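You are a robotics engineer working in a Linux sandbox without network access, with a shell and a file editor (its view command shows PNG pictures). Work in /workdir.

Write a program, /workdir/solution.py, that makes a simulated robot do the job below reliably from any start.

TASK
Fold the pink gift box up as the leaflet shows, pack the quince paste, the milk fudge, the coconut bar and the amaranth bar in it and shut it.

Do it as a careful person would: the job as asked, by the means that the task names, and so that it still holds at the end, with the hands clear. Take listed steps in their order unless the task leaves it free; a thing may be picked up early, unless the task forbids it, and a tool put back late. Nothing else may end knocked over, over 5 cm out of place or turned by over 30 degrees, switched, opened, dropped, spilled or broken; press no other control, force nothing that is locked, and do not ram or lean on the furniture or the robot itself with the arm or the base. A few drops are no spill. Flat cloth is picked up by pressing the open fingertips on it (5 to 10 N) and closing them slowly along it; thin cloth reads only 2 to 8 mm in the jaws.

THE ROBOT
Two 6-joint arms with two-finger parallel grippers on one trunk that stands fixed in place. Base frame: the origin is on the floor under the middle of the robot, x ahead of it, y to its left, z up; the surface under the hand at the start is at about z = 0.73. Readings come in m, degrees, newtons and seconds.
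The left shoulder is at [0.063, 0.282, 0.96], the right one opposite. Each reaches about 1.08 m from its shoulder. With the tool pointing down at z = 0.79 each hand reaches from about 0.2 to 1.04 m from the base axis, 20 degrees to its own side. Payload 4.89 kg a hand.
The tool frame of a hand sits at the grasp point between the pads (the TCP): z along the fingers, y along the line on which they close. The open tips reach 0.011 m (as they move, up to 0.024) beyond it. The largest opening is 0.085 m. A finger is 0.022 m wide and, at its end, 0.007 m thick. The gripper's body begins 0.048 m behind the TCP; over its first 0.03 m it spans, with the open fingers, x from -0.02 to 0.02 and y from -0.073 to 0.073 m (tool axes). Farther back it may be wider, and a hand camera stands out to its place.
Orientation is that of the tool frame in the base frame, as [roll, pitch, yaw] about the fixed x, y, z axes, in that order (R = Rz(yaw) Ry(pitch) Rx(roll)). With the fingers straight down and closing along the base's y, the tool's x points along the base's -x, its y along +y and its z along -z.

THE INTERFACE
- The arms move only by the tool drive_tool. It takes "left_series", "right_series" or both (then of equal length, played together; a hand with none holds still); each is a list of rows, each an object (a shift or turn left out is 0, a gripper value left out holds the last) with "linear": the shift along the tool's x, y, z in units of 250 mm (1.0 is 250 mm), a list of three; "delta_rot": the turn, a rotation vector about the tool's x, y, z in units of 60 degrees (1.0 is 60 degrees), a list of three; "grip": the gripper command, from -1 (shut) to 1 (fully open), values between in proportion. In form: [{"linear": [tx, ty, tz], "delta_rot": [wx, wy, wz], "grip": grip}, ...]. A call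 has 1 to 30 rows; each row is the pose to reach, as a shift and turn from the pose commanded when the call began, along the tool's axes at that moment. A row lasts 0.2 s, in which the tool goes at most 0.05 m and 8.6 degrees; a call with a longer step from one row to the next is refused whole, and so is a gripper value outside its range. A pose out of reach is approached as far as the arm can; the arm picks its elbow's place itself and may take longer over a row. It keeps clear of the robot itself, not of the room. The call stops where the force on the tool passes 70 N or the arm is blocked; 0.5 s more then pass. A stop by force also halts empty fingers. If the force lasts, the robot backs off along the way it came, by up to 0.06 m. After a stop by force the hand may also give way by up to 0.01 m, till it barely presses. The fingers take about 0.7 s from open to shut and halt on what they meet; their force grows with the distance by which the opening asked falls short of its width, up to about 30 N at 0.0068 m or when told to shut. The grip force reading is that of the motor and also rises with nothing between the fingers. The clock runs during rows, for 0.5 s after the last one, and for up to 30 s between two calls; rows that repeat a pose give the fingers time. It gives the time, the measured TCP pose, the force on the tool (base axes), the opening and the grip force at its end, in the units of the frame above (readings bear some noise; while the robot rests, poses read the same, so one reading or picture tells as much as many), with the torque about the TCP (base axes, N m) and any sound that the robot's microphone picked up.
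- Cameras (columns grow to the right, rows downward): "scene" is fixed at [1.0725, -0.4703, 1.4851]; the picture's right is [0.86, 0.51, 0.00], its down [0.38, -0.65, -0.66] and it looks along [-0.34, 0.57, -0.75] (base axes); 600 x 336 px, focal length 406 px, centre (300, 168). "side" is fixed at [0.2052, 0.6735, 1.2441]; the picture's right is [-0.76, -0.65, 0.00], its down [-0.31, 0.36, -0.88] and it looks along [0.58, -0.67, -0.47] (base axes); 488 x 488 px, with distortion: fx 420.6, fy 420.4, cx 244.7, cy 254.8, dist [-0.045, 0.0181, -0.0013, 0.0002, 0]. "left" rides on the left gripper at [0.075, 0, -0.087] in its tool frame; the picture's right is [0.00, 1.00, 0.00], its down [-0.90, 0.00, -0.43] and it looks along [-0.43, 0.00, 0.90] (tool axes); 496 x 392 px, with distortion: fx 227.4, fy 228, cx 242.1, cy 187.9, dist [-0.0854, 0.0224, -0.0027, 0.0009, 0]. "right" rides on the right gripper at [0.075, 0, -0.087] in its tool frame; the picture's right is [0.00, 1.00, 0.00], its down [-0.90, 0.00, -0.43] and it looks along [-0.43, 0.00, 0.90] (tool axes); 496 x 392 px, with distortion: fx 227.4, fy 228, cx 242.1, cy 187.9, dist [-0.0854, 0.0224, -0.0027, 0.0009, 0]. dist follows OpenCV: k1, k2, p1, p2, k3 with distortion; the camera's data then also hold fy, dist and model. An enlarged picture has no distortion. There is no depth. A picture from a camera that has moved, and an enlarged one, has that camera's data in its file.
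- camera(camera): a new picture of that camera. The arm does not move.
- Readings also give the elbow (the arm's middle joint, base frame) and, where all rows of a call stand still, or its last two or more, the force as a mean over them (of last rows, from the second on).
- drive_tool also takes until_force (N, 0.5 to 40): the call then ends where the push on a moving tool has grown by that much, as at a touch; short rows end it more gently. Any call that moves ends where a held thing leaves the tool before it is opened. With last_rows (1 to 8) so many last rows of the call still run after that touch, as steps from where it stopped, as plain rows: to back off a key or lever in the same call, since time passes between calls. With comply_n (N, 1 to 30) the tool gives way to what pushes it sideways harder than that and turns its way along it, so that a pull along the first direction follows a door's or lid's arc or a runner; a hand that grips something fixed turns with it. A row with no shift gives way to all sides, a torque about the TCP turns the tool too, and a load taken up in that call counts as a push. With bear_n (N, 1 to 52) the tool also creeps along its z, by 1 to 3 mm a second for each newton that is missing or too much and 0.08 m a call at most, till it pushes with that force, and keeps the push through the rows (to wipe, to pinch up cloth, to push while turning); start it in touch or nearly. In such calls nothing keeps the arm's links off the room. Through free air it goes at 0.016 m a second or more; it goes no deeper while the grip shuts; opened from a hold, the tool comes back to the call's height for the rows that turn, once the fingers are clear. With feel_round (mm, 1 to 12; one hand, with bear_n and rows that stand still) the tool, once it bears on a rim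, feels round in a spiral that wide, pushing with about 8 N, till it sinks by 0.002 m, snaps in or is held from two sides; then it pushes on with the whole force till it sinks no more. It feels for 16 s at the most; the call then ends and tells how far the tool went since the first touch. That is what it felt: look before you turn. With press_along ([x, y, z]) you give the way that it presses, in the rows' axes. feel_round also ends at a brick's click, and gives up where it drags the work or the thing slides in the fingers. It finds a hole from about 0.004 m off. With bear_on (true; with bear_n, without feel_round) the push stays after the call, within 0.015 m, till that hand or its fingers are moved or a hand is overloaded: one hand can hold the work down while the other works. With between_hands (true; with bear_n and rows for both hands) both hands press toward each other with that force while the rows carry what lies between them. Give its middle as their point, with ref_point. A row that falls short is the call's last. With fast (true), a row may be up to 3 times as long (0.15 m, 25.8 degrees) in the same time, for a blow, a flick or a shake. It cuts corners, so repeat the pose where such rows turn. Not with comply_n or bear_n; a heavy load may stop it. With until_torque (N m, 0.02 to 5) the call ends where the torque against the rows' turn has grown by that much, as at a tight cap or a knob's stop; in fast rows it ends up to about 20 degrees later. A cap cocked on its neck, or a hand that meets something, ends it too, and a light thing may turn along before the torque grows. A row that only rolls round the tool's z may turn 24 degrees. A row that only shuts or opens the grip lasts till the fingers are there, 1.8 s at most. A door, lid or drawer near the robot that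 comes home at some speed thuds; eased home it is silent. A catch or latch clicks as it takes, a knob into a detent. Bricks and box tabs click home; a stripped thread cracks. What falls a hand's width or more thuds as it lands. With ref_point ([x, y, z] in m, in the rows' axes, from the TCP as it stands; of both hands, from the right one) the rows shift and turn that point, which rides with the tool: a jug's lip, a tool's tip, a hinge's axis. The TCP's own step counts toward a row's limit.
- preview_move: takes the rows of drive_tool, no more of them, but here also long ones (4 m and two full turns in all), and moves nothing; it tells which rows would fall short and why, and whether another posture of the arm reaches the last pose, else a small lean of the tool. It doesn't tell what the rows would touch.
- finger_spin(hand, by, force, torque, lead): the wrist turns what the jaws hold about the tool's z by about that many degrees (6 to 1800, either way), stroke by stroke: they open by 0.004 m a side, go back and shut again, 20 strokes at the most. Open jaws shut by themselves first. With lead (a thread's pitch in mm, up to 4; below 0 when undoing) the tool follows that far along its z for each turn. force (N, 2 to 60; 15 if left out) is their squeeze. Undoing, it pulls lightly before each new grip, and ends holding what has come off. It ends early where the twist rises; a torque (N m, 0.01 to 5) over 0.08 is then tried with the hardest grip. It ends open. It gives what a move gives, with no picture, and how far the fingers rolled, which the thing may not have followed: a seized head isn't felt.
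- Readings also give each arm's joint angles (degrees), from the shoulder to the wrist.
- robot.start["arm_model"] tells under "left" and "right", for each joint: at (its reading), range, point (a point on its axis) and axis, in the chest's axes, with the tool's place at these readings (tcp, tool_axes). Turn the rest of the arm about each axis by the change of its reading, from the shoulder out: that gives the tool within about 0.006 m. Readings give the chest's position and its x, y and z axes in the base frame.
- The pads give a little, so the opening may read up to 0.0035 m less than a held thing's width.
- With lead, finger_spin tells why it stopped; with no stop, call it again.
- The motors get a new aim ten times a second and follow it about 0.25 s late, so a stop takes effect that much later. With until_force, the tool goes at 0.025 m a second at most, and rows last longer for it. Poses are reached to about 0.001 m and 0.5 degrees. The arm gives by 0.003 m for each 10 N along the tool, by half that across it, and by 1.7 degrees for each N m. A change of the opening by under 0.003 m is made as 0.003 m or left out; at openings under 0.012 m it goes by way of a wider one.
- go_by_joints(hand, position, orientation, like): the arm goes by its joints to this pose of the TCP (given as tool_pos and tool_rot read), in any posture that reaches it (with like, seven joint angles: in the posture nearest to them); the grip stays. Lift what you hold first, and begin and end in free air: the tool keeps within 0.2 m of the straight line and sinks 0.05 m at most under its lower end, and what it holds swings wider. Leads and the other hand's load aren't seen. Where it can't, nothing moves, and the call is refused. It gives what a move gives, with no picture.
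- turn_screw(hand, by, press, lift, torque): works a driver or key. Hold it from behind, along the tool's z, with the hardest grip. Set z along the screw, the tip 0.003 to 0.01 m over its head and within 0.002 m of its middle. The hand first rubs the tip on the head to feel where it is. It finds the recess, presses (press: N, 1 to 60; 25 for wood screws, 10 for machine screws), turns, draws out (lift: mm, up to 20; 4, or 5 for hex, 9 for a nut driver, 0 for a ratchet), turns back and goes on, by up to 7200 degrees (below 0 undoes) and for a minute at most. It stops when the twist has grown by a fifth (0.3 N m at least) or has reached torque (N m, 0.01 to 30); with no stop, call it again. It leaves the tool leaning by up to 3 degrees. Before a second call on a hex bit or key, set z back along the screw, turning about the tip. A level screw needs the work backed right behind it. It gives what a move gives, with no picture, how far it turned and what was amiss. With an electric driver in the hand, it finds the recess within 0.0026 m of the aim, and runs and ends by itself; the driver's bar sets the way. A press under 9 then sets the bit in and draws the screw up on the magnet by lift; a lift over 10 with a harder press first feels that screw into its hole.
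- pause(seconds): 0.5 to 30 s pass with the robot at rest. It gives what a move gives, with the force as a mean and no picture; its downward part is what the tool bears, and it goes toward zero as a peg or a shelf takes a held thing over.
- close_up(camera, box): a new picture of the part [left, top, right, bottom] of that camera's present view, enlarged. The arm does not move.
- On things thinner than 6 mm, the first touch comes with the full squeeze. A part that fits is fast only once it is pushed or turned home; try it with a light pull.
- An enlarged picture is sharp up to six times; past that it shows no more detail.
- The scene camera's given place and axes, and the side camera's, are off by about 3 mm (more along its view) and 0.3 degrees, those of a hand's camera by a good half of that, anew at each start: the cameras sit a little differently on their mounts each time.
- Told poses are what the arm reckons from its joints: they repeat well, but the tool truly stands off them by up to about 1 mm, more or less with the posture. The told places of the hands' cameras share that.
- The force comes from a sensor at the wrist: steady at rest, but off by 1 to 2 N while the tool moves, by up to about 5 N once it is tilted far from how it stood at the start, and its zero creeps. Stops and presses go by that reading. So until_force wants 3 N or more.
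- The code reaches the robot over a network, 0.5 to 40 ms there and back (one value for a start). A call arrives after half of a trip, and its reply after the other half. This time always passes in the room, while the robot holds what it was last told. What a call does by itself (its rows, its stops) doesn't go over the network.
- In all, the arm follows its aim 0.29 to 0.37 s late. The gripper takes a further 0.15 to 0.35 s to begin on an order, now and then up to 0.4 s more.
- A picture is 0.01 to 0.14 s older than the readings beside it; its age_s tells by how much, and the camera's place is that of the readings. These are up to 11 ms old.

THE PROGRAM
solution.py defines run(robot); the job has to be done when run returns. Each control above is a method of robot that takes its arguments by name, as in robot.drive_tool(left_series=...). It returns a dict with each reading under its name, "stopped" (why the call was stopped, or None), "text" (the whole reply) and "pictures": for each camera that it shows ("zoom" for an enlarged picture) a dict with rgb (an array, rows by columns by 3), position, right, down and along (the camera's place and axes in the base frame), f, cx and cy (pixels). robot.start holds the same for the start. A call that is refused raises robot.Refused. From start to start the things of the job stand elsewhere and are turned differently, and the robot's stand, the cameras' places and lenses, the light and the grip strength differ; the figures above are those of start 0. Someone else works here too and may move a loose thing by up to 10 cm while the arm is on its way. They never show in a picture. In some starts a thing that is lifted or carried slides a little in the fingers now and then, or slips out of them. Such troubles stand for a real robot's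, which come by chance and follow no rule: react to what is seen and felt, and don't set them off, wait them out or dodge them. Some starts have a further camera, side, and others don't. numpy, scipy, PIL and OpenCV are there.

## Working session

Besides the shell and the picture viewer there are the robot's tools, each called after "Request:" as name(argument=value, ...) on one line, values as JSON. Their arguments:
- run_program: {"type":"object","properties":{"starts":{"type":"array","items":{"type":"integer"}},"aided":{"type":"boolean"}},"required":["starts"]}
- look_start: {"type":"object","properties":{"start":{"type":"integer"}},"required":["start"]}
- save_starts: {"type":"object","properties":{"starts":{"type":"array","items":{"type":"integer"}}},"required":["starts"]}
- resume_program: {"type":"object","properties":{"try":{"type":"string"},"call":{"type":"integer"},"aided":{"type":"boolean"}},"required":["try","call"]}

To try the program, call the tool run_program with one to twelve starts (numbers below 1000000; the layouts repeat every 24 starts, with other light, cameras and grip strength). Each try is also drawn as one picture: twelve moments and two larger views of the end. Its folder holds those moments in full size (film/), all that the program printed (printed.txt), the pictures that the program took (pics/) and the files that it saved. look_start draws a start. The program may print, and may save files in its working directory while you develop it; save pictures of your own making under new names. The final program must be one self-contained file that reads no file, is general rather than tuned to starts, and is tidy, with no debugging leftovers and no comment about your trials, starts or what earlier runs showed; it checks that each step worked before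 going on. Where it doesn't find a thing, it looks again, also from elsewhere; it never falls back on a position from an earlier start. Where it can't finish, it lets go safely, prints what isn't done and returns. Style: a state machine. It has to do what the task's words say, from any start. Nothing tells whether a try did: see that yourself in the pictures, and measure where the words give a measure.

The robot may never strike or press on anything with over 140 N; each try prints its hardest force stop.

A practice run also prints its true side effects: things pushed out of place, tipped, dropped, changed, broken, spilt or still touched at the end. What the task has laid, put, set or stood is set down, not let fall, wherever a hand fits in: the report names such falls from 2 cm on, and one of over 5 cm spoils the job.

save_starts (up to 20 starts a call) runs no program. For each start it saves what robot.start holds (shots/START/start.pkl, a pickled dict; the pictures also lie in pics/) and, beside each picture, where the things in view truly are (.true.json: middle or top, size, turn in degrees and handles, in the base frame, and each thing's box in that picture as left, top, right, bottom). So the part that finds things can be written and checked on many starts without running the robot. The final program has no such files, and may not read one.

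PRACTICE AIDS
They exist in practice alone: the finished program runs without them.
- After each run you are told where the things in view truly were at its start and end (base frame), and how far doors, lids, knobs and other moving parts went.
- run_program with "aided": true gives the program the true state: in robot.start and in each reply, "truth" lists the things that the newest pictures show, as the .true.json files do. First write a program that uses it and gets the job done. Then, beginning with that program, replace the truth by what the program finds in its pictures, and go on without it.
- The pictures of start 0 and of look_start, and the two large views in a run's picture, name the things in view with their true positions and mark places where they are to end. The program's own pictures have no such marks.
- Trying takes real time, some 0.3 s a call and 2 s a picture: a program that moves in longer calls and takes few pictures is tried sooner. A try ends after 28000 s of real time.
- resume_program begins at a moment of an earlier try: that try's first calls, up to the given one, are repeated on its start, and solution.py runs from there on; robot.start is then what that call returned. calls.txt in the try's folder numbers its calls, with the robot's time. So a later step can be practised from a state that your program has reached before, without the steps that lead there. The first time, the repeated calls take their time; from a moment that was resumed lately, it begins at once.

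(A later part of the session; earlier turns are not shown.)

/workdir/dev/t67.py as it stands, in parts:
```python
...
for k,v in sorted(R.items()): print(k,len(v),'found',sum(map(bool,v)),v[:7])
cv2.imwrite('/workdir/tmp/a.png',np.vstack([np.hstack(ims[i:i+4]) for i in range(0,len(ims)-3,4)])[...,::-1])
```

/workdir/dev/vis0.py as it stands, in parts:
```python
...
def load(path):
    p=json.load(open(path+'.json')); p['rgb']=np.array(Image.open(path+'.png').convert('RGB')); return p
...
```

Request:
run_program(starts=[9,15,16,18,20,21,22,23], aided=true)

```text
start 9: the program ran to its end; ended at 644 s after 402 calls; force stops 0; side effects: none; picture: runs/067_start9/film.png
truly, at the start (base frame, m): pink gift box middle [0.826, -0.011, 0.731], turned 96.0 degrees; quince paste middle [0.624, 0.314, 0.739], turned 10.0 degrees; pink gift box inside top [0.822, -0.012, 0.732], turned 96.0 degrees; milk fudge middle [0.802, -0.267, 0.739], turned 130.0 degrees; coconut bar middle [0.626, -0.275, 0.739], turned -68.0 degrees; amaranth bar middle [0.679, 0.181, 0.739], turned -30.0 degrees; brass wing nut middle [0.74, 0.397, 0.83], turned -90.0 degrees; pink gift box left lid wing middle [0.678, -0.125, 0.731], turned to 0.0 degrees (shut 90.0, open 0.0); pink gift box tuck flap middle [0.595, -0.037, 0.731], turned to -0.0 degrees (shut 90.0, open 0.0); mill bridge middle [0.74, 0.461, 0.819], turned -90.0 degrees; pink gift box lid middle [0.669, -0.029, 0.731], turned to -0.0 degrees (shut 90.0, open 0.0); brass wing nut middle [0.74, 0.525, 0.83], turned -90.0 degrees; pink gift box left back ear middle [0.76, -0.126, 0.731], turned to 0.0 degrees (shut 90.0, open 0.0); new grinding disc middle [0.82, 0.321, 0.742], turned -90.0 degrees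; pink gift box back wall middle [0.747, -0.02, 0.731], turned to -0.0 degrees (shut 90.0, open 0.0); pink gift box right lid wing middle [0.657, 0.067, 0.731], turned to 0.0 degrees (shut 90.0, open 0.0)
truly, at the end (base frame, m): pink gift box middle [0.585, -0.001, 0.731], turned -91.0 degrees; quince paste middle [0.606, 0.041, 0.741], turned 90.0 degrees; pink gift box inside top [0.589, -0.001, 0.732], turned -91.0 degrees; milk fudge middle [0.605, -0.036, 0.741], turned 90.0 degrees; coconut bar middle [0.562, -0.041, 0.741], turned -92.0 degrees; amaranth bar middle [0.566, 0.037, 0.741], turned -90.0 degrees; pink gift box right wall top middle [0.585, -0.085, 0.783], turned to 90.9 degrees (shut 90.0, open 0.0); pink gift box left wall top middle [0.586, 0.083, 0.783], turned to 90.1 degrees (shut 90.0, open 0.0); pink gift box right back ear middle [0.614, -0.085, 0.755], turned to 89.5 degrees (shut 90.0, open 0.0); pink gift box right outer wall middle [0.585, -0.087, 0.757], turned to 89.5 degrees (shut 90.0, open 0.0); pink gift box right lid wing middle [0.583, -0.079, 0.763], turned to 88.6 degrees (shut 90.0, open 0.0); pink gift box right inner wall middle [0.585, -0.082, 0.757], turned to 88.5 degrees (shut 90.0, open 0.0); pink gift box left lid wing middle [0.584, 0.077, 0.763], turned to 88.8 degrees (shut 90.0, open 0.0); pink gift box left outer wall middle [0.586, 0.085, 0.757], turned to 89.5 degrees (shut 90.0, open 0.0); pink gift box right front ear middle [0.554, -0.084, 0.756], turned to 89.5 degrees (shut 90.0, open 0.0); pink gift box left inner wall middle [0.586, 0.08, 0.757], turned to 89.1 degrees (shut 90.0, open 0.0)
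truly, parts that move: pink gift box left lid wing turns from 90 (shut) to 0 (open) degrees: 0 at the start, 0 to 142.9 on the way, 88.8 at the end; pink gift box tuck flap turns from 90 (shut) to 0 (open) degrees: -0 at the start, -0 to 107.3 on the way, 90.4 at the end; pink gift box lid turns from 90 (shut) to 0 (open) degrees: -0 at the start, -35.8 to 89.1 on the way, 89.1 at the end; pink gift box left back ear turns from 90 (shut) to 0 (open) degrees: 0 at the start, -27.7 to 149.9 on the way, 89.5 at the end; pink gift box back wall turns from 90 (shut) to 0 (open) degrees: -0 at the start, -0.6 to 149.7 on the way, 91.2 at the end; pink gift box right lid wing turns from 90 (shut) to 0 (open) degrees: 0 at the start, 0 to 144.5 on the way, 88.6 at the end; pink gift box right back ear turns from 90 (shut) to 0 (open) degrees: 0 at the start, -27.7 to 149.5 on the way, 89.5 at the end; pink gift box right outer wall turns from 90 (shut) to 0 (open) degrees: -0 at the start, -0 to 90.5 on the way, 89.5 at the end

start 15: the program ran to its end; ended at 607 s after 365 calls; force stops 0; side effects: none; picture: runs/067_start15/film.png
truly, at the start (base frame, m): pink gift box middle [0.798, -0.119, 0.731], turned -105.0 degrees; quince paste middle [0.783, 0.16, 0.739], turned 129.0 degrees; pink gift box inside top [0.802, -0.121, 0.732], turned -105.0 degrees; milk fudge middle [0.823, -0.366, 0.739], turned 136.0 degrees; coconut bar middle [0.961, -0.307, 0.74], turned -51.0 degrees; amaranth bar middle [0.955, 0.03, 0.739], turned 84.0 degrees; pink gift box right inner wall middle [0.753, -0.282, 0.731], turned to 0.0 degrees (shut 90.0, open 0.0); pink gift box right wall top middle [0.761, -0.255, 0.731], turned to 0.0 degrees (shut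 90.0, open 0.0); pink gift box right outer wall middle [0.768, -0.227, 0.731], turned to 0.0 degrees (shut 90.0, open 0.0); pink gift box right front ear middle [0.695, -0.202, 0.731], turned to -0.0 degrees (shut 90.0, open 0.0); pink gift box right back ear middle [0.845, -0.243, 0.731], turned to 0.0 degrees (shut 90.0, open 0.0); brass wing nut middle [0.84, 0.297, 0.83], turned -90.0 degrees; mill bridge middle [0.84, 0.361, 0.819], turned -90.0 degrees; pink gift box right lid wing middle [0.926, -0.255, 0.731], turned to -0.0 degrees (shut 90.0, open 0.0); pink gift box front wall middle [0.722, -0.099, 0.731], turned to -0.0 degrees (shut 90.0, open 0.0); brass wing nut middle [0.84, 0.425, 0.83], turned -90.0 degrees
truly, at the end (base frame, m): pink gift box middle [0.682, -0.123, 0.731], turned -90.0 degrees; quince paste middle [0.705, -0.082, 0.741], turned 89.0 degrees; pink gift box inside top [0.686, -0.123, 0.732], turned -90.0 degrees; milk fudge middle [0.702, -0.158, 0.741], turned 90.0 degrees; coconut bar middle [0.66, -0.165, 0.741], turned -92.0 degrees; amaranth bar middle [0.663, -0.087, 0.741], turned 89.0 degrees; pink gift box right wall top middle [0.681, -0.207, 0.783], turned to 92.7 degrees (shut 90.0, open 0.0); pink gift box left wall top middle [0.682, -0.039, 0.783], turned to 88.8 degrees (shut 90.0, open 0.0); pink gift box right back ear middle [0.711, -0.207, 0.755], turned to 89.5 degrees (shut 90.0, open 0.0); pink gift box right outer wall middle [0.681, -0.209, 0.757], turned to 89.5 degrees (shut 90.0, open 0.0); pink gift box right lid wing middle [0.679, -0.201, 0.763], turned to 87.8 degrees (shut 90.0, open 0.0); pink gift box right inner wall middle [0.681, -0.205, 0.757], turned to 87.4 degrees (shut 90.0, open 0.0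); pink gift box left outer wall middle [0.682, -0.037, 0.757], turned to 89.5 degrees (shut 90.0, open 0.0); pink gift box left lid wing middle [0.681, -0.045, 0.763], turned to 88.8 degrees (shut 90.0, open 0.0); pink gift box right front ear middle [0.65, -0.207, 0.756], turned to 89.5 degrees (shut 90.0, open 0.0); pink gift box left inner wall middle [0.682, -0.042, 0.758], turned to 90.4 degrees (shut 90.0, open 0.0)
truly, parts that move: pink gift box right inner wall turns from 90 (shut) to 0 (open) degrees: 0 at the start, 0 to 107.7 on the way, 87.4 at the end; pink gift box right wall top turns from 90 (shut) to 0 (open) degrees: 0 at the start, -0.1 to 102.1 on the way, 92.7 at the end; pink gift box right outer wall turns from 90 (shut) to 0 (open) degrees: 0 at the start, 0 to 90.5 on the way, 89.5 at the end; pink gift box right front ear turns from 90 (shut) to 0 (open) degrees: -0 at the start, -24 to 159.9 on the way, 89.5 at the end; pink gift box right back ear turns from 90 (shut) to 0 (open) degrees: 0 at the start, -38.2 to 153.4 on the way, 89.5 at the end; pink gift box right lid wing turns from 90 (shut) to 0 (open) degrees: -0 at the start, -0 to 142.9 on the way, 87.8 at the end; pink gift box front wall turns from 90 (shut) to 0 (open) degrees: -0 at the start, -0 to 147.7 on the way, 89 at the end; pink gift box left front ear turns from 90 (shut) to 0 (open) degrees: -0 at the start, -24 to 157.6 on the way, 89.5 at the end

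start 16: the program ran to its end; ended at 574 s after 342 calls; force stops 0; side effects: none; picture: runs/067_start16/film.png
truly, at the start (base frame, m): pink gift box middle [0.741, 0.153, 0.731], turned -109.0 degrees; quince paste middle [0.693, 0.345, 0.739], turned -51.0 degrees; pink gift box inside top [0.745, 0.152, 0.732], turned -109.0 degrees; milk fudge middle [0.895, -0.101, 0.739], turned -19.0 degrees; coconut bar middle [0.794, -0.161, 0.739], turned -106.0 degrees; amaranth bar middle [0.949, 0.277, 0.739], turned 85.0 degrees; brass wing nut middle [0.84, 0.497, 0.83], turned -90.0 degrees; pink gift box left front ear middle [0.702, 0.28, 0.731], turned to -0.0 degrees (shut 90.0, open 0.0); pink gift box left inner wall middle [0.796, 0.313, 0.731], turned to 0.0 degrees (shut 90.0, open 0.0); pink gift box left wall top middle [0.787, 0.286, 0.731], turned to 0.0 degrees (shut 90.0, open 0.0); pink gift box left outer wall middle [0.778, 0.259, 0.731], turned to -0.0 degrees (shut 90.0, open 0.0); mill bridge middle [0.84, 0.561, 0.819], turned -90.0 degrees; pink gift box right inner wall middle [0.687, -0.006, 0.731], turned to 0.0 degrees (shut 90.0, open 0.0); pink gift box front wall middle [0.667, 0.179, 0.731], turned to 0.0 degrees (shut 90.0, open 0.0); pink gift box right wall top middle [0.696, 0.021, 0.731], turned to 0.0 degrees (shut 90.0, open 0.0); pink gift box right outer wall middle [0.705, 0.048, 0.731], turned to -0.0 degrees (shut 90.0, open 0.0)
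truly, at the end (base frame, m): pink gift box middle [0.684, 0.06, 0.731], turned -90.0 degrees; quince paste middle [0.705, 0.102, 0.741], turned 89.0 degrees; pink gift box inside top [0.688, 0.06, 0.732], turned -90.0 degrees; milk fudge middle [0.704, 0.025, 0.741], turned -90.0 degrees; coconut bar middle [0.663, 0.021, 0.741], turned -90.0 degrees; amaranth bar middle [0.665, 0.098, 0.741], turned 90.0 degrees; pink gift box left wall top middle [0.685, 0.144, 0.783], turned to 90.6 degrees (shut 90.0, open 0.0); pink gift box right wall top middle [0.684, -0.023, 0.783], turned to 90.1 degrees (shut 90.0, open 0.0); pink gift box left back ear middle [0.714, 0.144, 0.755], turned to 89.5 degrees (shut 90.0, open 0.0); pink gift box left outer wall middle [0.685, 0.146, 0.757], turned to 89.5 degrees (shut 90.0, open 0.0); pink gift box left lid wing middle [0.683, 0.139, 0.763], turned to 88.2 degrees (shut 90.0, open 0.0); pink gift box left inner wall middle [0.685, 0.142, 0.757], turned to 89.1 degrees (shut 90.0, open 0.0); pink gift box right lid wing middle [0.683, -0.018, 0.763], turned to 87.7 degrees (shut 90.0, open 0.0); pink gift box right outer wall middle [0.684, -0.026, 0.757], turned to 89.5 degrees (shut 90.0, open 0.0); pink gift box left front ear middle [0.654, 0.144, 0.756], turned to 89.5 degrees (shut 90.0, open 0.0); pink gift box right inner wall middle [0.684, -0.021, 0.757], turned to 90.1 degrees (shut 90.0, open 0.0)
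truly, parts that move: pink gift box left front ear turns from 90 (shut) to 0 (open) degrees: -0 at the start, -31.7 to 159.3 on the way, 89.5 at the end; pink gift box left inner wall turns from 90 (shut) to 0 (open) degrees: 0 at the start, 0 to 107.8 on the way, 89.1 at the end; pink gift box left wall top turns from 90 (shut) to 0 (open) degrees: 0 at the start, 0 to 99.4 on the way, 90.6 at the end; pink gift box left outer wall turns from 90 (shut) to 0 (open) degrees: -0 at the start, -0 to 90.5 on the way, 89.5 at the end; pink gift box right inner wall turns from 90 (shut) to 0 (open) degrees: 0 at the start, 0 to 105.9 on the way, 90.1 at the end; pink gift box front wall turns from 90 (shut) to 0 (open) degrees: 0 at the start, 0 to 151 on the way, 89.2 at the end; pink gift box right wall top turns from 90 (shut) to 0 (open) degrees: 0 at the start, -0.1 to 102.8 on the way, 90.1 at the end; pink gift box right outer wall turns from 90 (shut) to 0 (open) degrees: -0 at the start, -0 to 90.5 on the way, 89.5 at the end

start 18: the program ran to its end; ended at 628 s after 388 calls; force stops 0; side effects: none; picture: runs/067_start18/film.png
truly, at the start (base frame, m): pink gift box middle [0.732, -0.067, 0.731], turned -70.0 degrees; quince paste middle [0.734, 0.242, 0.739], turned 145.0 degrees; pink gift box inside top [0.736, -0.065, 0.732], turned -70.0 degrees; milk fudge middle [0.777, -0.282, 0.74], turned -82.0 degrees; coconut bar middle [0.928, -0.288, 0.739], turned 93.0 degrees; amaranth bar middle [0.947, 0.146, 0.739], turned 27.0 degrees; brass wing nut middle [0.79, 0.397, 0.83], turned -90.0 degrees; pink gift box left inner wall middle [0.674, 0.091, 0.731], turned to 0.0 degrees (shut 90.0, open 0.0); pink gift box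 right front ear middle [0.696, -0.194, 0.731], turned to -0.0 degrees (shut 90.0, open 0.0); pink gift box left wall top middle [0.684, 0.065, 0.731], turned to 0.0 degrees (shut 90.0, open 0.0); pink gift box left outer wall middle [0.693, 0.038, 0.731], turned to -0.0 degrees (shut 90.0, open 0.0); pink gift box left back ear middle [0.768, 0.06, 0.731], turned to 0.0 degrees (shut 90.0, open 0.0); pink gift box front wall middle [0.658, -0.094, 0.731], turned to 0.0 degrees (shut 90.0, open 0.0); pink gift box left front ear middle [0.622, 0.006, 0.731], turned to -0.0 degrees (shut 90.0, open 0.0); mill bridge middle [0.79, 0.461, 0.819], turned -90.0 degrees; pink gift box left lid wing middle [0.849, 0.079, 0.731], turned to 0.0 degrees (shut 90.0, open 0.0)
truly, at the end (base frame, m): pink gift box middle [0.635, -0.002, 0.731], turned -89.0 degrees; quince paste middle [0.658, 0.038, 0.741], turned 88.0 degrees; pink gift box inside top [0.639, -0.002, 0.732], turned -89.0 degrees; milk fudge middle [0.657, -0.039, 0.741], turned -91.0 degrees; coconut bar middle [0.616, -0.043, 0.741], turned 88.0 degrees; amaranth bar middle [0.618, 0.034, 0.741], turned 89.0 degrees; pink gift box right wall top middle [0.636, -0.086, 0.783], turned to 91.2 degrees (shut 90.0, open 0.0); pink gift box left wall top middle [0.634, 0.082, 0.783], turned to 89.7 degrees (shut 90.0, open 0.0); pink gift box right back ear middle [0.666, -0.085, 0.755], turned to 89.5 degrees (shut 90.0, open 0.0); pink gift box right outer wall middle [0.636, -0.088, 0.757], turned to 89.5 degrees (shut 90.0, open 0.0); pink gift box right lid wing middle [0.634, -0.08, 0.763], turned to 87.9 degrees (shut 90.0, open 0.0); pink gift box right inner wall middle [0.636, -0.083, 0.757], turned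 to 88.9 degrees (shut 90.0, open 0.0); pink gift box left lid wing middle [0.632, 0.076, 0.763], turned to 88.8 degrees (shut 90.0, open 0.0); pink gift box right front ear middle [0.605, -0.086, 0.756], turned to 89.5 degrees (shut 90.0, open 0.0); pink gift box left outer wall middle [0.634, 0.084, 0.757], turned to 89.5 degrees (shut 90.0, open 0.0); pink gift box left inner wall middle [0.634, 0.079, 0.758], turned to 89.5 degrees (shut 90.0, open 0.0)
truly, parts that move: pink gift box left inner wall turns from 90 (shut) to 0 (open) degrees: 0 at the start, 0 to 107.8 on the way, 89.5 at the end; pink gift box right front ear turns from 90 (shut) to 0 (open) degrees: -0 at the start, -33.9 to 159.6 on the way, 89.5 at the end; pink gift box left wall top turns from 90 (shut) to 0 (open) degrees: 0 at the start, -0.1 to 102.9 on the way, 89.7 at the end; pink gift box left outer wall turns from 90 (shut) to 0 (open) degrees: -0 at the start, -0 to 90.5 on the way, 89.5 at the end; pink gift box left back ear turns from 90 (shut) to 0 (open) degrees: 0 at the start, -25.8 to 150.9 on the way, 89.5 at the end; pink gift box front wall turns from 90 (shut) to 0 (open) degrees: 0 at the start, 0 to 151.5 on the way, 89.2 at the end; pink gift box left front ear turns from 90 (shut) to 0 (open) degrees: -0 at the start, -33.9 to 159.4 on the way, 89.5 at the end; pink gift box left lid wing turns from 90 (shut) to 0 (open) degrees: 0 at the start, 0 to 141.6 on the way, 88.8 at the end

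start 20: the program ran to its end; ended at 543 s after 323 calls; force stops 0; side effects: sweet fudge broken; picture: runs/067_start20/film.png
truly, at the start (base frame, m): pink gift box middle [0.687, -0.026, 0.731], turned -67.0 degrees; quince paste middle [0.69, 0.252, 0.739], turned -162.0 degrees; pink gift box inside top [0.691, -0.024, 0.732], turned -67.0 degrees; milk fudge middle [0.715, -0.289, 0.739], turned 136.0 degrees; coconut bar middle [0.803, -0.253, 0.739], turned 172.0 degrees; amaranth bar middle [0.84, 0.209, 0.739], turned -30.0 degrees; brass wing nut middle [0.79, 0.397, 0.83], turned -90.0 degrees; pink gift box left inner wall middle [0.621, 0.129, 0.731], turned to 0.0 degrees (shut 90.0, open 0.0); pink gift box left wall top middle [0.632, 0.103, 0.731], turned to 0.0 degrees (shut 90.0, open 0.0); mill bridge middle [0.79, 0.461, 0.819], turned -90.0 degrees; pink gift box right front ear middle [0.657, -0.155, 0.731], turned to -0.0 degrees (shut 90.0, open 0.0); pink gift box left back ear middle [0.717, 0.103, 0.731], turned to 0.0 degrees (shut 90.0, open 0.0); pink gift box left outer wall middle [0.643, 0.077, 0.731], turned to -0.0 degrees (shut 90.0, open 0.0); pink gift box left lid wing middle [0.796, 0.126, 0.731], turned to 0.0 degrees (shut 90.0, open 0.0); pink gift box right inner wall middle [0.753, -0.181, 0.731], turned to 0.0 degrees (shut 90.0, open 0.0); pink gift box right wall top middle [0.742, -0.155, 0.731], turned to 0.0 degrees (shut 90.0, open 0.0)
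truly, at the end (base frame, m): pink gift box middle [0.633, -0.003, 0.731], turned -91.0 degrees; quince paste middle [0.653, 0.038, 0.741], turned -90.0 degrees; pink gift box inside top [0.637, -0.003, 0.732], turned -91.0 degrees; milk fudge middle [0.654, -0.038, 0.741], turned 90.0 degrees; coconut bar middle [0.613, -0.044, 0.741], turned 88.0 degrees; amaranth bar middle [0.614, 0.033, 0.741], turned -91.0 degrees; pink gift box right wall top middle [0.632, -0.087, 0.783], turned to 91.1 degrees (shut 90.0, open 0.0); pink gift box left wall top middle [0.634, 0.08, 0.783], turned to 89.9 degrees (shut 90.0, open 0.0); pink gift box right back ear middle [0.662, -0.087, 0.755], turned to 89.5 degrees (shut 90.0, open 0.0); pink gift box right outer wall middle [0.632, -0.089, 0.757], turned to 89.5 degrees (shut 90.0, open 0.0); pink gift box right lid wing middle [0.63, -0.082, 0.763], turned to 87.9 degrees (shut 90.0, open 0.0); pink gift box right inner wall middle [0.632, -0.085, 0.757], turned to 89.0 degrees (shut 90.0, open 0.0); pink gift box left outer wall middle [0.634, 0.083, 0.757], turned to 89.5 degrees (shut 90.0, open 0.0); pink gift box left lid wing middle [0.632, 0.075, 0.763], turned to 87.7 degrees (shut 90.0, open 0.0); pink gift box right front ear middle [0.601, -0.087, 0.756], turned to 89.5 degrees (shut 90.0, open 0.0); pink gift box left inner wall middle [0.634, 0.078, 0.758], turned to 90.3 degrees (shut 90.0, open 0.0)
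truly, parts that move: pink gift box left inner wall turns from 90 (shut) to 0 (open) degrees: 0 at the start, 0 to 103.6 on the way, 90.3 at the end; pink gift box left wall top turns from 90 (shut) to 0 (open) degrees: 0 at the start, -0.1 to 102.9 on the way, 89.9 at the end; pink gift box right front ear turns from 90 (shut) to 0 (open) degrees: -0 at the start, -27.7 to 158.5 on the way, 89.5 at the end; pink gift box left back ear turns from 90 (shut) to 0 (open) degrees: 0 at the start, -27.7 to 149.6 on the way, 89.5 at the end; pink gift box left outer wall turns from 90 (shut) to 0 (open) degrees: -0 at the start, -0 to 90.5 on the way, 89.5 at the end; pink gift box left lid wing turns from 90 (shut) to 0 (open) degrees: 0 at the start, 0 to 144.5 on the way, 87.7 at the end; pink gift box right inner wall turns from 90 (shut) to 0 (open) degrees: 0 at the start, 0 to 108.1 on the way, 89 at the end; pink gift box right wall top turns from 90 (shut) to 0 (open) degrees: 0 at the start, -0.1 to 100.9 on the way, 91.1 at the end

start 21: the program ran to its end; ended at 697 s after 432 calls; force stops 0; side effects: none; picture: runs/067_start21/film.png
truly, at the start (base frame, m): pink gift box middle [0.851, -0.148, 0.731], turned 77.0 degrees; quince paste middle [0.708, 0.133, 0.739], turned 76.0 degrees; pink gift box inside top [0.847, -0.147, 0.732], turned 77.0 degrees; milk fudge middle [0.67, -0.357, 0.739], turned -44.0 degrees; coconut bar middle [0.903, -0.346, 0.739], turned -6.0 degrees; amaranth bar middle [0.659, 0.273, 0.739], turned -148.0 degrees; pink gift box left lid wing middle [0.674, -0.207, 0.731], turned to 0.0 degrees (shut 90.0, open 0.0); pink gift box right lid wing middle [0.717, -0.018, 0.731], turned to 0.0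 degrees (shut 90.0, open 0.0); pink gift box tuck flap middle [0.624, -0.096, 0.731], turned to -0.0 degrees (shut 90.0, open 0.0); pink gift box left back ear middle [0.751, -0.235, 0.731], turned to 0.0 degrees (shut 90.0, open 0.0); pink gift box left inner wall middle [0.813, -0.312, 0.731], turned to 0.0 degrees (shut 90.0, open 0.0); brass wing nut middle [0.79, 0.347, 0.83], turned -90.0 degrees; pink gift box left wall top middle [0.82, -0.285, 0.731], turned to 0.0 degrees (shut 90.0, open 0.0); pink gift box lid middle [0.697, -0.113, 0.731], turned to -0.0 degrees (shut 90.0, open 0.0); pink gift box left outer wall middle [0.826, -0.257, 0.731], turned to -0.0 degrees (shut 90.0, open 0.0); pink gift box right back ear middle [0.799, -0.027, 0.731], turned to 0.0 degrees (shut 90.0, open 0.0)
truly, at the end (base frame, m): pink gift box middle [0.631, 0.0, 0.731], turned -90.0 degrees; quince paste middle [0.651, 0.042, 0.741], turned 89.0 degrees; pink gift box inside top [0.635, 0.0, 0.732], turned -90.0 degrees; milk fudge middle [0.649, -0.035, 0.741], turned -91.0 degrees; coconut bar middle [0.61, -0.039, 0.741], turned -91.0 degrees; amaranth bar middle [0.61, 0.037, 0.741], turned -90.0 degrees; pink gift box right wall top middle [0.631, -0.084, 0.783], turned to 90.4 degrees (shut 90.0, open 0.0); pink gift box left wall top middle [0.631, 0.083, 0.783], turned to 89.7 degrees (shut 90.0, open 0.0); pink gift box right back ear middle [0.66, -0.084, 0.755], turned to 89.5 degrees (shut 90.0, open 0.0); pink gift box right outer wall middle [0.631, -0.086, 0.757], turned to 89.5 degrees (shut 90.0, open 0.0); pink gift box right lid wing middle [0.629, -0.079, 0.764], turned to 87.8 degrees (shut 90.0, open 0.0); pink gift box right inner wall middle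 [0.631, -0.082, 0.757], turned to 89.7 degrees (shut 90.0, open 0.0); pink gift box left lid wing middle [0.629, 0.078, 0.764], turned to 88.7 degrees (shut 90.0, open 0.0); pink gift box left outer wall middle [0.631, 0.086, 0.757], turned to 89.5 degrees (shut 90.0, open 0.0); pink gift box right front ear middle [0.6, -0.084, 0.756], turned to 89.5 degrees (shut 90.0, open 0.0); pink gift box left inner wall middle [0.631, 0.081, 0.758], turned to 89.5 degrees (shut 90.0, open 0.0)
truly, parts that move: pink gift box left lid wing turns from 90 (shut) to 0 (open) degrees: 0 at the start, 0 to 144.1 on the way, 88.7 at the end; pink gift box right lid wing turns from 90 (shut) to 0 (open) degrees: 0 at the start, 0 to 143 on the way, 87.8 at the end; pink gift box tuck flap turns from 90 (shut) to 0 (open) degrees: -0 at the start, -0.5 to 109 on the way, 90.6 at the end; pink gift box left back ear turns from 90 (shut) to 0 (open) degrees: 0 at the start, -27.7 to 149.6 on the way, 89.5 at the end; pink gift box left inner wall turns from 90 (shut) to 0 (open) degrees: 0 at the start, 0 to 106.1 on the way, 89.5 at the end; pink gift box left wall top turns from 90 (shut) to 0 (open) degrees: 0 at the start, -0.1 to 103 on the way, 89.7 at the end; pink gift box lid turns from 90 (shut) to 0 (open) degrees: -0 at the start, -36.2 to 88.9 on the way, 88.9 at the end; pink gift box left outer wall turns from 90 (shut) to 0 (open) degrees: -0 at the start, -0 to 90.5 on the way, 89.5 at the end

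start 22: the program ran to its end; ended at 619 s after 372 calls; force stops 0; side effects: sweet fudge broken; picture: runs/067_start22/film.png
truly, at the start (base frame, m): pink gift box middle [0.771, -0.097, 0.731], turned -99.0 degrees; quince paste middle [0.939, 0.091, 0.739], turned -11.0 degrees; pink gift box inside top [0.775, -0.098, 0.732], turned -99.0 degrees; milk fudge middle [0.936, -0.335, 0.739], turned -94.0 degrees; coconut bar middle [0.845, -0.317, 0.739], turned -23.0 degrees; amaranth bar middle [0.752, 0.155, 0.739], turned -65.0 degrees; brass wing nut middle [0.84, 0.347, 0.83], turned -90.0 degrees; pink gift box left front ear middle [0.71, 0.02, 0.731], turned to -0.0 degrees (shut 90.0, open 0.0); mill bridge middle [0.84, 0.411, 0.819], turned -90.0 degrees; pink gift box right inner wall middle [0.745, -0.263, 0.731], turned to 0.0 degrees (shut 90.0, open 0.0); pink gift box left inner wall middle [0.797, 0.069, 0.731], turned to 0.0 degrees (shut 90.0, open 0.0); pink gift box left wall top middle [0.793, 0.042, 0.731], turned to 0.0 degrees (shut 90.0, open 0.0); pink gift box right wall top middle [0.749, -0.236, 0.731], turned to 0.0 degrees (shut 90.0, open 0.0); pink gift box left outer wall middle [0.788, 0.014, 0.731], turned to -0.0 degrees (shut 90.0, open 0.0); brass wing nut middle [0.84, 0.475, 0.83], turned -90.0 degrees; pink gift box right outer wall middle [0.753, -0.208, 0.731], turned to -0.0 degrees (shut 90.0, open 0.0)
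truly, at the end (base frame, m): pink gift box middle [0.683, -0.001, 0.731], turned -91.0 degrees; quince paste middle [0.703, 0.039, 0.741], turned 89.0 degrees; pink gift box inside top [0.687, -0.001, 0.732], turned -91.0 degrees; milk fudge middle [0.703, -0.038, 0.741], turned -90.0 degrees; coconut bar middle [0.664, -0.043, 0.741], turned -92.0 degrees; amaranth bar middle [0.665, 0.035, 0.741], turned -92.0 degrees; pink gift box right wall top middle [0.682, -0.085, 0.783], turned to 90.8 degrees (shut 90.0, open 0.0); pink gift box left wall top middle [0.684, 0.083, 0.783], turned to 89.5 degrees (shut 90.0, open 0.0); pink gift box right back ear middle [0.712, -0.085, 0.755], turned to 89.5 degrees (shut 90.0, open 0.0); pink gift box right outer wall middle [0.682, -0.087, 0.757], turned to 89.5 degrees (shut 90.0, open 0.0); pink gift box right lid wing middle [0.681, -0.079, 0.762], turned to 88.2 degrees (shut 90.0, open 0.0); pink gift box right inner wall middle [0.682, -0.082, 0.757], turned to 89.0 degrees (shut 90.0, open 0.0); pink gift box left outer wall middle [0.684, 0.085, 0.757], turned to 89.5 degrees (shut 90.0, open 0.0); pink gift box left lid wing middle [0.683, 0.077, 0.762], turned to 88.0 degrees (shut 90.0, open 0.0); pink gift box right front ear middle [0.652, -0.085, 0.756], turned to 89.5 degrees (shut 90.0, open 0.0); pink gift box left inner wall middle [0.684, 0.08, 0.758], turned to 90.5 degrees (shut 90.0, open 0.0)
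truly, parts that move: pink gift box left front ear turns from 90 (shut) to 0 (open) degrees: -0 at the start, -35.1 to 159.2 on the way, 89.5 at the end; pink gift box right inner wall turns from 90 (shut) to 0 (open) degrees: 0 at the start, 0 to 107.6 on the way, 89 at the end; pink gift box left inner wall turns from 90 (shut) to 0 (open) degrees: 0 at the start, 0 to 108.3 on the way, 90.5 at the end; pink gift box left wall top turns from 90 (shut) to 0 (open) degrees: 0 at the start, -0.1 to 102.7 on the way, 89.5 at the end; pink gift box right wall top turns from 90 (shut) to 0 (open) degrees: 0 at the start, -0.1 to 101.8 on the way, 90.8 at the end; pink gift box left outer wall turns from 90 (shut) to 0 (open) degrees: -0 at the start, -0 to 90.4 on the way, 89.5 at the end; pink gift box right outer wall turns from 90 (shut) to 0 (open) degrees: -0 at the start, -0 to 90.4 on the way, 89.5 at the end; pink gift box right back ear turns from 90 (shut) to 0 (open) degrees: 0 at the start, -27.7 to 152.9 on the way, 89.5 at the end

start 23: the program ran to its end; ended at 698 s after 444 calls; force stops 0; side effects: sweet fudge broken; picture: runs/067_start23/film.png
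truly, at the start (base frame, m): pink gift box middle [0.79, -0.079, 0.731], turned -50.0 degrees; quince paste middle [0.711, 0.154, 0.739], turned 104.0 degrees; pink gift box inside top [0.793, -0.076, 0.732], turned -50.0 degrees; milk fudge middle [0.933, -0.307, 0.739], turned 137.0 degrees; coconut bar middle [0.852, -0.345, 0.739], turned -117.0 degrees; amaranth bar middle [0.91, 0.106, 0.741], turned 7.0 degrees; pink gift box left inner wall middle [0.683, 0.051, 0.731], turned to 0.0 degrees (shut 90.0, open 0.0); pink gift box left wall top middle [0.7, 0.029, 0.731], turned to 0.0 degrees (shut 90.0, open 0.0); pink gift box left front ear middle [0.662, -0.046, 0.731], turned to -0.0 degrees (shut 90.0, open 0.0); pink gift box left outer wall middle [0.718, 0.008, 0.731], turned to 0.0 degrees (shut 90.0, open 0.0); brass wing nut middle [0.79, 0.297, 0.83], turned -90.0 degrees; pink gift box left back ear middle [0.782, 0.053, 0.731], turned to 0.0 degrees (shut 90.0, open 0.0); mill bridge middle [0.79, 0.361, 0.819], turned -90.0 degrees; pink gift box right front ear middle [0.797, -0.211, 0.731], turned to -0.0 degrees (shut 90.0, open 0.0); pink gift box front wall middle [0.729, -0.129, 0.731], turned to -0.0 degrees (shut 90.0, open 0.0); pink gift box left lid wing middle [0.851, 0.097, 0.731], turned to 0.0 degrees (shut 90.0, open 0.0)
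truly, at the end (base frame, m): pink gift box middle [0.634, -0.116, 0.731], turned -91.0 degrees; quince paste middle [0.657, -0.077, 0.741], turned 87.0 degrees; pink gift box inside top [0.638, -0.116, 0.732], turned -91.0 degrees; milk fudge middle [0.656, -0.153, 0.741], turned 88.0 degrees; coconut bar middle [0.615, -0.156, 0.741], turned -93.0 degrees; amaranth bar middle [0.619, -0.079, 0.741], turned 87.0 degrees; pink gift box right wall top middle [0.632, -0.2, 0.783], turned to 91.3 degrees (shut 90.0, open 0.0); pink gift box left wall top middle [0.636, -0.033, 0.783], turned to 90.6 degrees (shut 90.0, open 0.0); pink gift box right back ear middle [0.662, -0.201, 0.755], turned to 89.5 degrees (shut 90.0, open 0.0); pink gift box right outer wall middle [0.632, -0.202, 0.757], turned to 89.5 degrees (shut 90.0, open 0.0); pink gift box right lid wing middle [0.631, -0.194, 0.763], turned to 87.9 degrees (shut 90.0, open 0.0); pink gift box right inner wall middle [0.632, -0.198, 0.757], turned to 88.8 degrees (shut 90.0, open 0.0); pink gift box left lid wing middle [0.634, -0.038, 0.763], turned to 87.7 degrees (shut 90.0, open 0.0); pink gift box left outer wall middle [0.636, -0.03, 0.757], turned to 89.5 degrees (shut 90.0, open 0.0); pink gift box right front ear middle [0.602, -0.199, 0.756], turned to 89.5 degrees (shut 90.0, open 0.0); pink gift box left inner wall middle [0.636, -0.035, 0.757], turned to 89.6 degrees (shut 90.0, open 0.0)
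truly, parts that move: pink gift box left inner wall turns from 90 (shut) to 0 (open) degrees: 0 at the start, 0 to 107.1 on the way, 89.6 at the end; pink gift box left wall top turns from 90 (shut) to 0 (open) degrees: 0 at the start, -0.1 to 102.8 on the way, 90.6 at the end; pink gift box left front ear turns from 90 (shut) to 0 (open) degrees: -0 at the start, -37.2 to 161.3 on the way, 89.5 at the end; pink gift box left outer wall turns from 90 (shut) to 0 (open) degrees: 0 at the start, 0 to 90.5 on the way, 89.5 at the end; pink gift box left back ear turns from 90 (shut) to 0 (open) degrees: 0 at the start, -27.7 to 149.8 on the way, 89.5 at the end; pink gift box right front ear turns from 90 (shut) to 0 (open) degrees: -0 at the start, -37.2 to 157.6 on the way, 89.5 at the end; pink gift box front wall turns from 90 (shut) to 0 (open) degrees: -0 at the start, -0 to 152.1 on the way, 89.1 at the end; pink gift box left lid wing turns from 90 (shut) to 0 (open) degrees: 0 at the start, 0 to 144.3 on the way, 87.7 at the end
```

```bash
cd /workdir; dev/lg.sh 067; grep -H "pick.* mil" runs/067_start*/log.txt | cut -c6-120
```

```text
== start15: 2 parks, 3 drags, [607s #365] end
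== start16: 2 parks, 2 drags, [574s #342] end
   pick 51 mil r 58 6 w=55.7 F=5.1 ([0.895, -0.101, 0.739], -19.0) [ 0. -1.]
   ! 217 pick_up/close_on_sweet row 9 (left hand): the held thing left the tool l:z0.756 w54.1 F0.8
   pick 219 qui l 58 20 w=54.1 F=1.0 ([0.686, 0.377, 0.739], 85.0) [-1. -3.]
   pick 242 mil r 58 20 w=55.7 F=5.1 ([0.884, -0.156, 0.739], -90.0) [ 1. -3.]
== start18: 3 parks, 3 drags, [628s #388] end
#321 PACK 524s 636,-0,-89.2 e(-0,0,-1) ama [-36. -12.] -2 (array([-36., -13.,  11.]), 0)
== start20: 1 parks, 2 drags, [543s #323] end
   pick 28 qui l 58 6 w=53.6 F=1.2 ([0.69, 0.252, 0.739], -162.0) [-1. -1.]
   pick 196 qui l 58 20 w=53.6 F=1.1 ([0.692, 0.288, 0.739], -90.0) [-2. -2.]
   ! 218 pick_up/close_on_sweet row 9 (right hand): the held thing left the tool r:z0.755 w52.8 F0.0
   pick 223 mil r 58 20 w=49.2 F=3.6 ([0.715, -0.289, 0.739], 136.0) [ 0. -3.]
== start21: 1 parks, 7 drags, [697s #432] end
   pick 279 qui l 58 20 w=82.1 F=0.0 ([0.597, 0.471, 0.739], 87.0) None
PACK: the quince paste is not where it was
#279 RECOVER 456s 632,0,-90.1 e(0,2,0)
== start22: 3 parks, 3 drags, [619s #372] end
PARK: the sweet has slipped out of the fingers
   ! 55 free_hands/put_back row 1 (left hand): the held thing left the tool l:z0.785 w51.7 F0.0
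#54 RECOVER 85s 771,-98,-99.0 e(-1,-0,0)
   ! 270 pick_up/close_on_sweet row 10 (right hand): the held thing left the tool r:z0.756 w53.3 F2.1
   pick 272 mil r 58 20 w=53.3 F=2.2 ([0.936, -0.335, 0.739], -94.0) [ 0. -3.]
== start23: 6 parks, 3 drags, [698s #444] end
#2 SURVEY 4s 750,0,0.0 e(40,-79,-50)
   pick 34 coc r 58 6 w=82.3 F=0.0 ([0.801, -0.278, 0.739], -118.0) None
PARK: the coconut bar is not where it was
#34 RECOVER 43s 789,-79,-50.7 e(1,0,1)
   ! 99 pick_up/close_on_sweet row 10 (right hand): the held thing left the tool r:z0.757 w62.1 F0.8
   pick 104 mil r 58 6 w=50.8 F=4.6 ([0.933, -0.307, 0.739], 137.0) [-0. -1.]
   pick 344 mil r 58 20 w=50.8 F=4.6 ([0.938, -0.336, 0.739], 90.0) [ 0. -2.]
   pick 367 coc r 58 6 w=58.9 F=16.1 ([0.756, -0.348, 0.739], -90.0) [ 0. -1.]
#413 WINGS 647s 635,-116,-90.9 e(-1,-4,-0) rw=96/84
== start9: 1 parks, 7 drags, [644s #402] end
067_start15/log.txt:   pick 265 mil r 58 20 w=54.5 F=7.7 ([0.823, -0.366, 0.739], 136.0) [ 1. -2.]
067_start16/log.txt:   pick 51 mil r 58 6 w=55.7 F=5.1 ([0.895, -0.101, 0.739], -19.0) [ 0. -1.]
067_start16/log.txt:   pick 242 mil r 58 20 w=55.7 F=5.1 ([0.884, -0.156, 0.739], -90.0) [ 1. -3.]
067_start18/log.txt:   pick 51 mil r 34 6 w=32.1 F=9.5 ([0.777, -0.282, 0.74], -82.0) [ 1. -1.]
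067_start18/log.txt:   pick 288 mil r 58 20 w=55.2 F=8.3 ([0.824, -0.299, 0.739], -85.0) [ 1. -2.]
067_start20/log.txt:   pick 223 mil r 58 20 w=49.2 F=3.6 ([0.715, -0.289, 0.739], 136.0) [ 0. -3.]
067_start21/log.txt:   pick 332 mil r 58 20 w=55.3 F=7.8 ([0.67, -0.357, 0.739], -44.0) [ 1. -2.]
067_start22/log.txt:   pick 272 mil r 58 20 w=53.3 F=2.2 ([0.936, -0.335, 0.739], -94.0) [ 0. -3.]
067_start23/log.txt:   pick 104 mil r 58 6 w=50.8 F=4.6 ([0.933, -0.307, 0.739], 137.0) [-0. -1.]
067_start23/log.txt:   pick 344 mil r 58 20 w=50.8 F=4.6 ([0.938, -0.336, 0.739], 90.0) [ 0. -2.]
067_start9/log.txt:   pick 302 mil r 58 20 w=55.2 F=7.4 ([0.802, -0.267, 0.739], 130.0) [ 1. -2.]
```

```bash
cd /workdir; cat dev/x62.py; cat runs/062_start*/log.txt | cut -c1-420 | head -40; sed -n 1,12p runs/067_start22/log.txt | cut -c1-200; sed -n 212,226p runs/067_start20/calls.txt | cut -c1-250
```

```text
def experiment(job,spy):
    a=job.arms; job.survey(); job.stand_by(); rng=np.random.default_rng(1)
    def rows(h,steps,**k):
        r=spy.r.drive_tool(**{h+'_series':a._rows(h,steps)},**k); a.reading=r
        if r['stopped']: a.settle(h)
        else: a.aim[h]=steps[-1][:2]
        return '*' if r['stopped'] else ''
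    for name in ('milk fudge','amaranth bar'):
        for attempt in range(2):
            s=job.sweets[name]; nb=job.neighbours(name); span=58.
            G=[g for g in grips_on(s,HANDS,(6,18,30),[span]) if job.reaches(g) and nb(g.fingers())>2]
            if not G: break
            g=max(G,key=lambda g:20*(g.hand==job.nearest_hand(s))-g.tilt/6); h=g.hand
            a.fly({h:[g.open_at(130)]})
            try:
                for heights in ((100,140),(40,70,100)): g=job.sight_sweet(name,g,heights)
            except Setback: print(name,'moved'); job.survey(); job.stand_by(); continue
            a.fly({h:[g.open_at(30)]}); a.fly({h:[g.open_at(0)]},stride=16)
            w=58-3.5
            for n in range(6):
                gj=g.moved(g.to_base((rng.uniform(-.7,.7),0,0)),g.yaw+rng.uniform(-1,1))
                e0=rows(h,[gj.at(3,64)]*4); t0=a.reading['time']
                e=rows(h,[gj.at(0,w)]); t1=a.reading['time']; o=[f'{a.width(h):.1f}/{a.squeeze(h)}{e}']
                film=[]
                for i in range(24):
                    p=spy.r.camera(camera=h)['pictures'][h]; film.append(p['rgb']); _time.sleep(0.04)
                np.save(f'film_{name[:3]}{n}.npy',np.array(film))
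                a.wait(0.5); t2=a.reading['time']
                print(name[:3],n,f'{t1-t0:.2f} {t2-t1:.2f}',*o,f'{a.width(h):.1f}/{a.squeeze(h)}')
                rows(h,[gj.open_at(0.5)]*3)
            a.fly({h:[g.open_at(130)]}); job.stand_by()
            break
#2 SURVEY 13s 732,-67,-69.6 e(0,0,-0) site [592. -20.] 1 coc0.67e4 qui0.65e0 mil0.52e3 ama0.39e1
mil 0 1.30 2.60 56.4/5.1 56.4/4.8
mil 1 1.10 2.60 56.4/4.1 56.4/4.1
mil 2 1.50 2.70 56.1/5.8 56.1/5.6
mil 3 1.30 2.60 56.1/4.7 56.1/4.7
mil 4 1.30 2.60 56.1/4.6 56.4/4.0
mil 5 1.50 2.60 55.5/6.2 55.5/6.2
ama 0 1.50 2.60 56.7/7.0 56.7/7.0
ama 1 1.60 2.60 56.7/6.5 56.7/6.9
ama 2 1.50 2.70 53.1/29.0 55.2/3.0
ama 3 1.60 2.60 54.9/4.8 54.9/4.4
ama 4 1.50 2.60 55.5/2.5 55.5/3.0
ama 5 1.50 2.60 55.5/3.1 55.5/3.3
[127s #50] end
#2 SURVEY 14s 825,-11,96.4 e(-0,-1,-0) site [542.   0.] 1 coc0.93e2 qui0.56e0 mil0.55e4 ama0.48e1
mil 0 1.20 2.60 56.1/3.2 56.1/3.1
mil 1 1.20 2.60 55.5/5.0 56.1/3.4
mil 2 1.20 2.60 56.1/4.3 56.1/4.2
mil 3 1.20 2.60 56.1/3.4 56.1/3.1
mil 4 1.40 2.60 56.1/4.4 56.1/4.3
mil 5 1.20 2.60 56.1/3.9 56.1/3.0
ama 0 1.20 2.60 56.4/4.3 56.4/4.1
ama 1 1.20 2.60 56.1/5.5 55.5/2.0
ama 2 1.20 2.70 55.5/2.4 55.5/2.6
ama 3 1.20 2.60 55.5/1.9 55.5/2.6
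ama 4 1.40 2.60 55.5/2.6 55.5/2.1
ama 5 1.20 2.60 56.1/2.5 56.1/3.6
[121s #50] end
#2 SURVEY 14s 770,-98,-99.0 e(-1,1,0) site [640.   0.] 1 coc0.73e1 mil0.49e2 qui0.46e3 ama0.42e4
   pick 28 qui l 34 18 w=30.8 F=2.2 ([0.939, 0.091, 0.739], -11.0) [-1. -1.]
#15 PARK 43s 770,-98,-99.0 e(-1,1,0)
#33 SURVEY 48s 771,-98,-99.0 e(-1,-0,0)
   pick 51 ama l 58 6 w=54.7 F=9.0 ([0.752, 0.155, 0.739], -65.0) [-2. -1.]
#38 PARK 74s 771,-98,-99.0 e(-1,-0,0)
PARK: the sweet has slipped out of the fingers
   ! 55 free_hands/put_back row 1 (left hand): the held thing left the tool l:z0.785 w51.7 F0.0
#54 RECOVER 85s 771,-98,-99.0 e(-1,-0,0)
#62 SURVEY 89s 771,-98,-99.0 e(-1,0,0)
#67 DRAG 107s 771,-98,-99.0 e(-1,0,0)
#77 SURVEY 111s 658,-10,-91.6 e(-2,0,-0)
212 350.5 s drive_tool
213 351.5 s pause
214 351.5 s close_up
215 352.7 s drive_tool
216 353.7 s drive_tool
217 354.7 s drive_tool
218 356.8 s drive_tool
219 357.8 s drive_tool
220 358.9 s pause
221 359.9 s pause
222 362.5 s drive_tool
223 363.5 s pause
224 366.1 s drive_tool
225 366.1 s close_up
226 368.7 s drive_tool
```

```bash
cd /workdir; ls runs/062_start*/; cat dev/trk.py | head -40; python3 - <<'E'
import numpy as np,glob,cv2
d=sorted(glob.glob('/workdir/runs/062_start*'))
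rows=[]
for f in (d[0]+'/film_ama2.npy',d[0]+'/film_ama1.npy',d[0]+'/film_mil5.npy',d[1]+'/film_ama1.npy',d[1]+'/film_mil1.npy'):
    F=np.load(f); rows.append(np.repeat(F[:,212,170:320],6,0)); rows.append(np.zeros((6,150,3),np.uint8))
im=cv2.resize(np.vstack(rows),None,fx=5,fy=1,interpolation=cv2.INTER_CUBIC)
F=np.load(d[0]+'/film_ama2.npy'); fr=cv2.resize(F[0][140:290,170:320],None,fx=5,fy=5,interpolation=cv2.INTER_CUBIC)
cv2.imwrite('/workdir/tmp/a.png',np.hstack([im,fr[:im.shape[0]]])[...,::-1])
E
```

```text
runs/062_start18/:
calls.txt
film
film.png
film_ama0.npy
film_ama1.npy
film_ama2.npy
film_ama3.npy
film_ama4.npy
film_ama5.npy
film_mil0.npy
film_mil1.npy
film_mil2.npy
film_mil3.npy
film_mil4.npy
film_mil5.npy
log.txt
looks.json
pics
printed.txt
solution.py
state_2.b64

runs/062_start9/:
calls.txt
film
film.png
film_ama0.npy
film_ama1.npy
film_ama2.npy
film_ama3.npy
film_ama4.npy
film_ama5.npy
film_mil0.npy
film_mil1.npy
film_mil2.npy
film_mil3.npy
film_mil4.npy
film_mil5.npy
log.txt
looks.json
pics
printed.txt
solution.py
state_2.b64
import numpy as np, cv2, sys, glob
def track(g,box):
    x0,y0,x1,y1=box; t=g[-1][y0:y1,x0:x1]; o=[]
    for im in g:
        m=cv2.matchTemplate(im[y0-8:y1+8,x0-20:x1+20],t,cv2.TM_CCOEFF_NORMED); y,x=np.unravel_index(m.argmax(),m.shape)
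        d=0 if not 0<x<m.shape[1]-1 else 0.5*(m[y,x-1]-m[y,x+1])/(m[y,x-1]-2*m[y,x]+m[y,x+1]); o.append(x+d-20)
    return np.array(o)
def widths(f):
    g=[cv2.GaussianBlur(np.log(np.float32(x).mean(2)+10),(0,0),0.8) for x in f]
    return (track(g,(296,205,340,265))-track(g,(145,205,190,265)))/1.9
if __name__=='__main__':
  for n in sorted(glob.glob(f'runs/{sys.argv[1]}_start*/film_*.npy')):
    print(n[9:-4].replace('/film_',' '),' '.join('%d'%round(10*w) for w in widths(np.load(n))))
```

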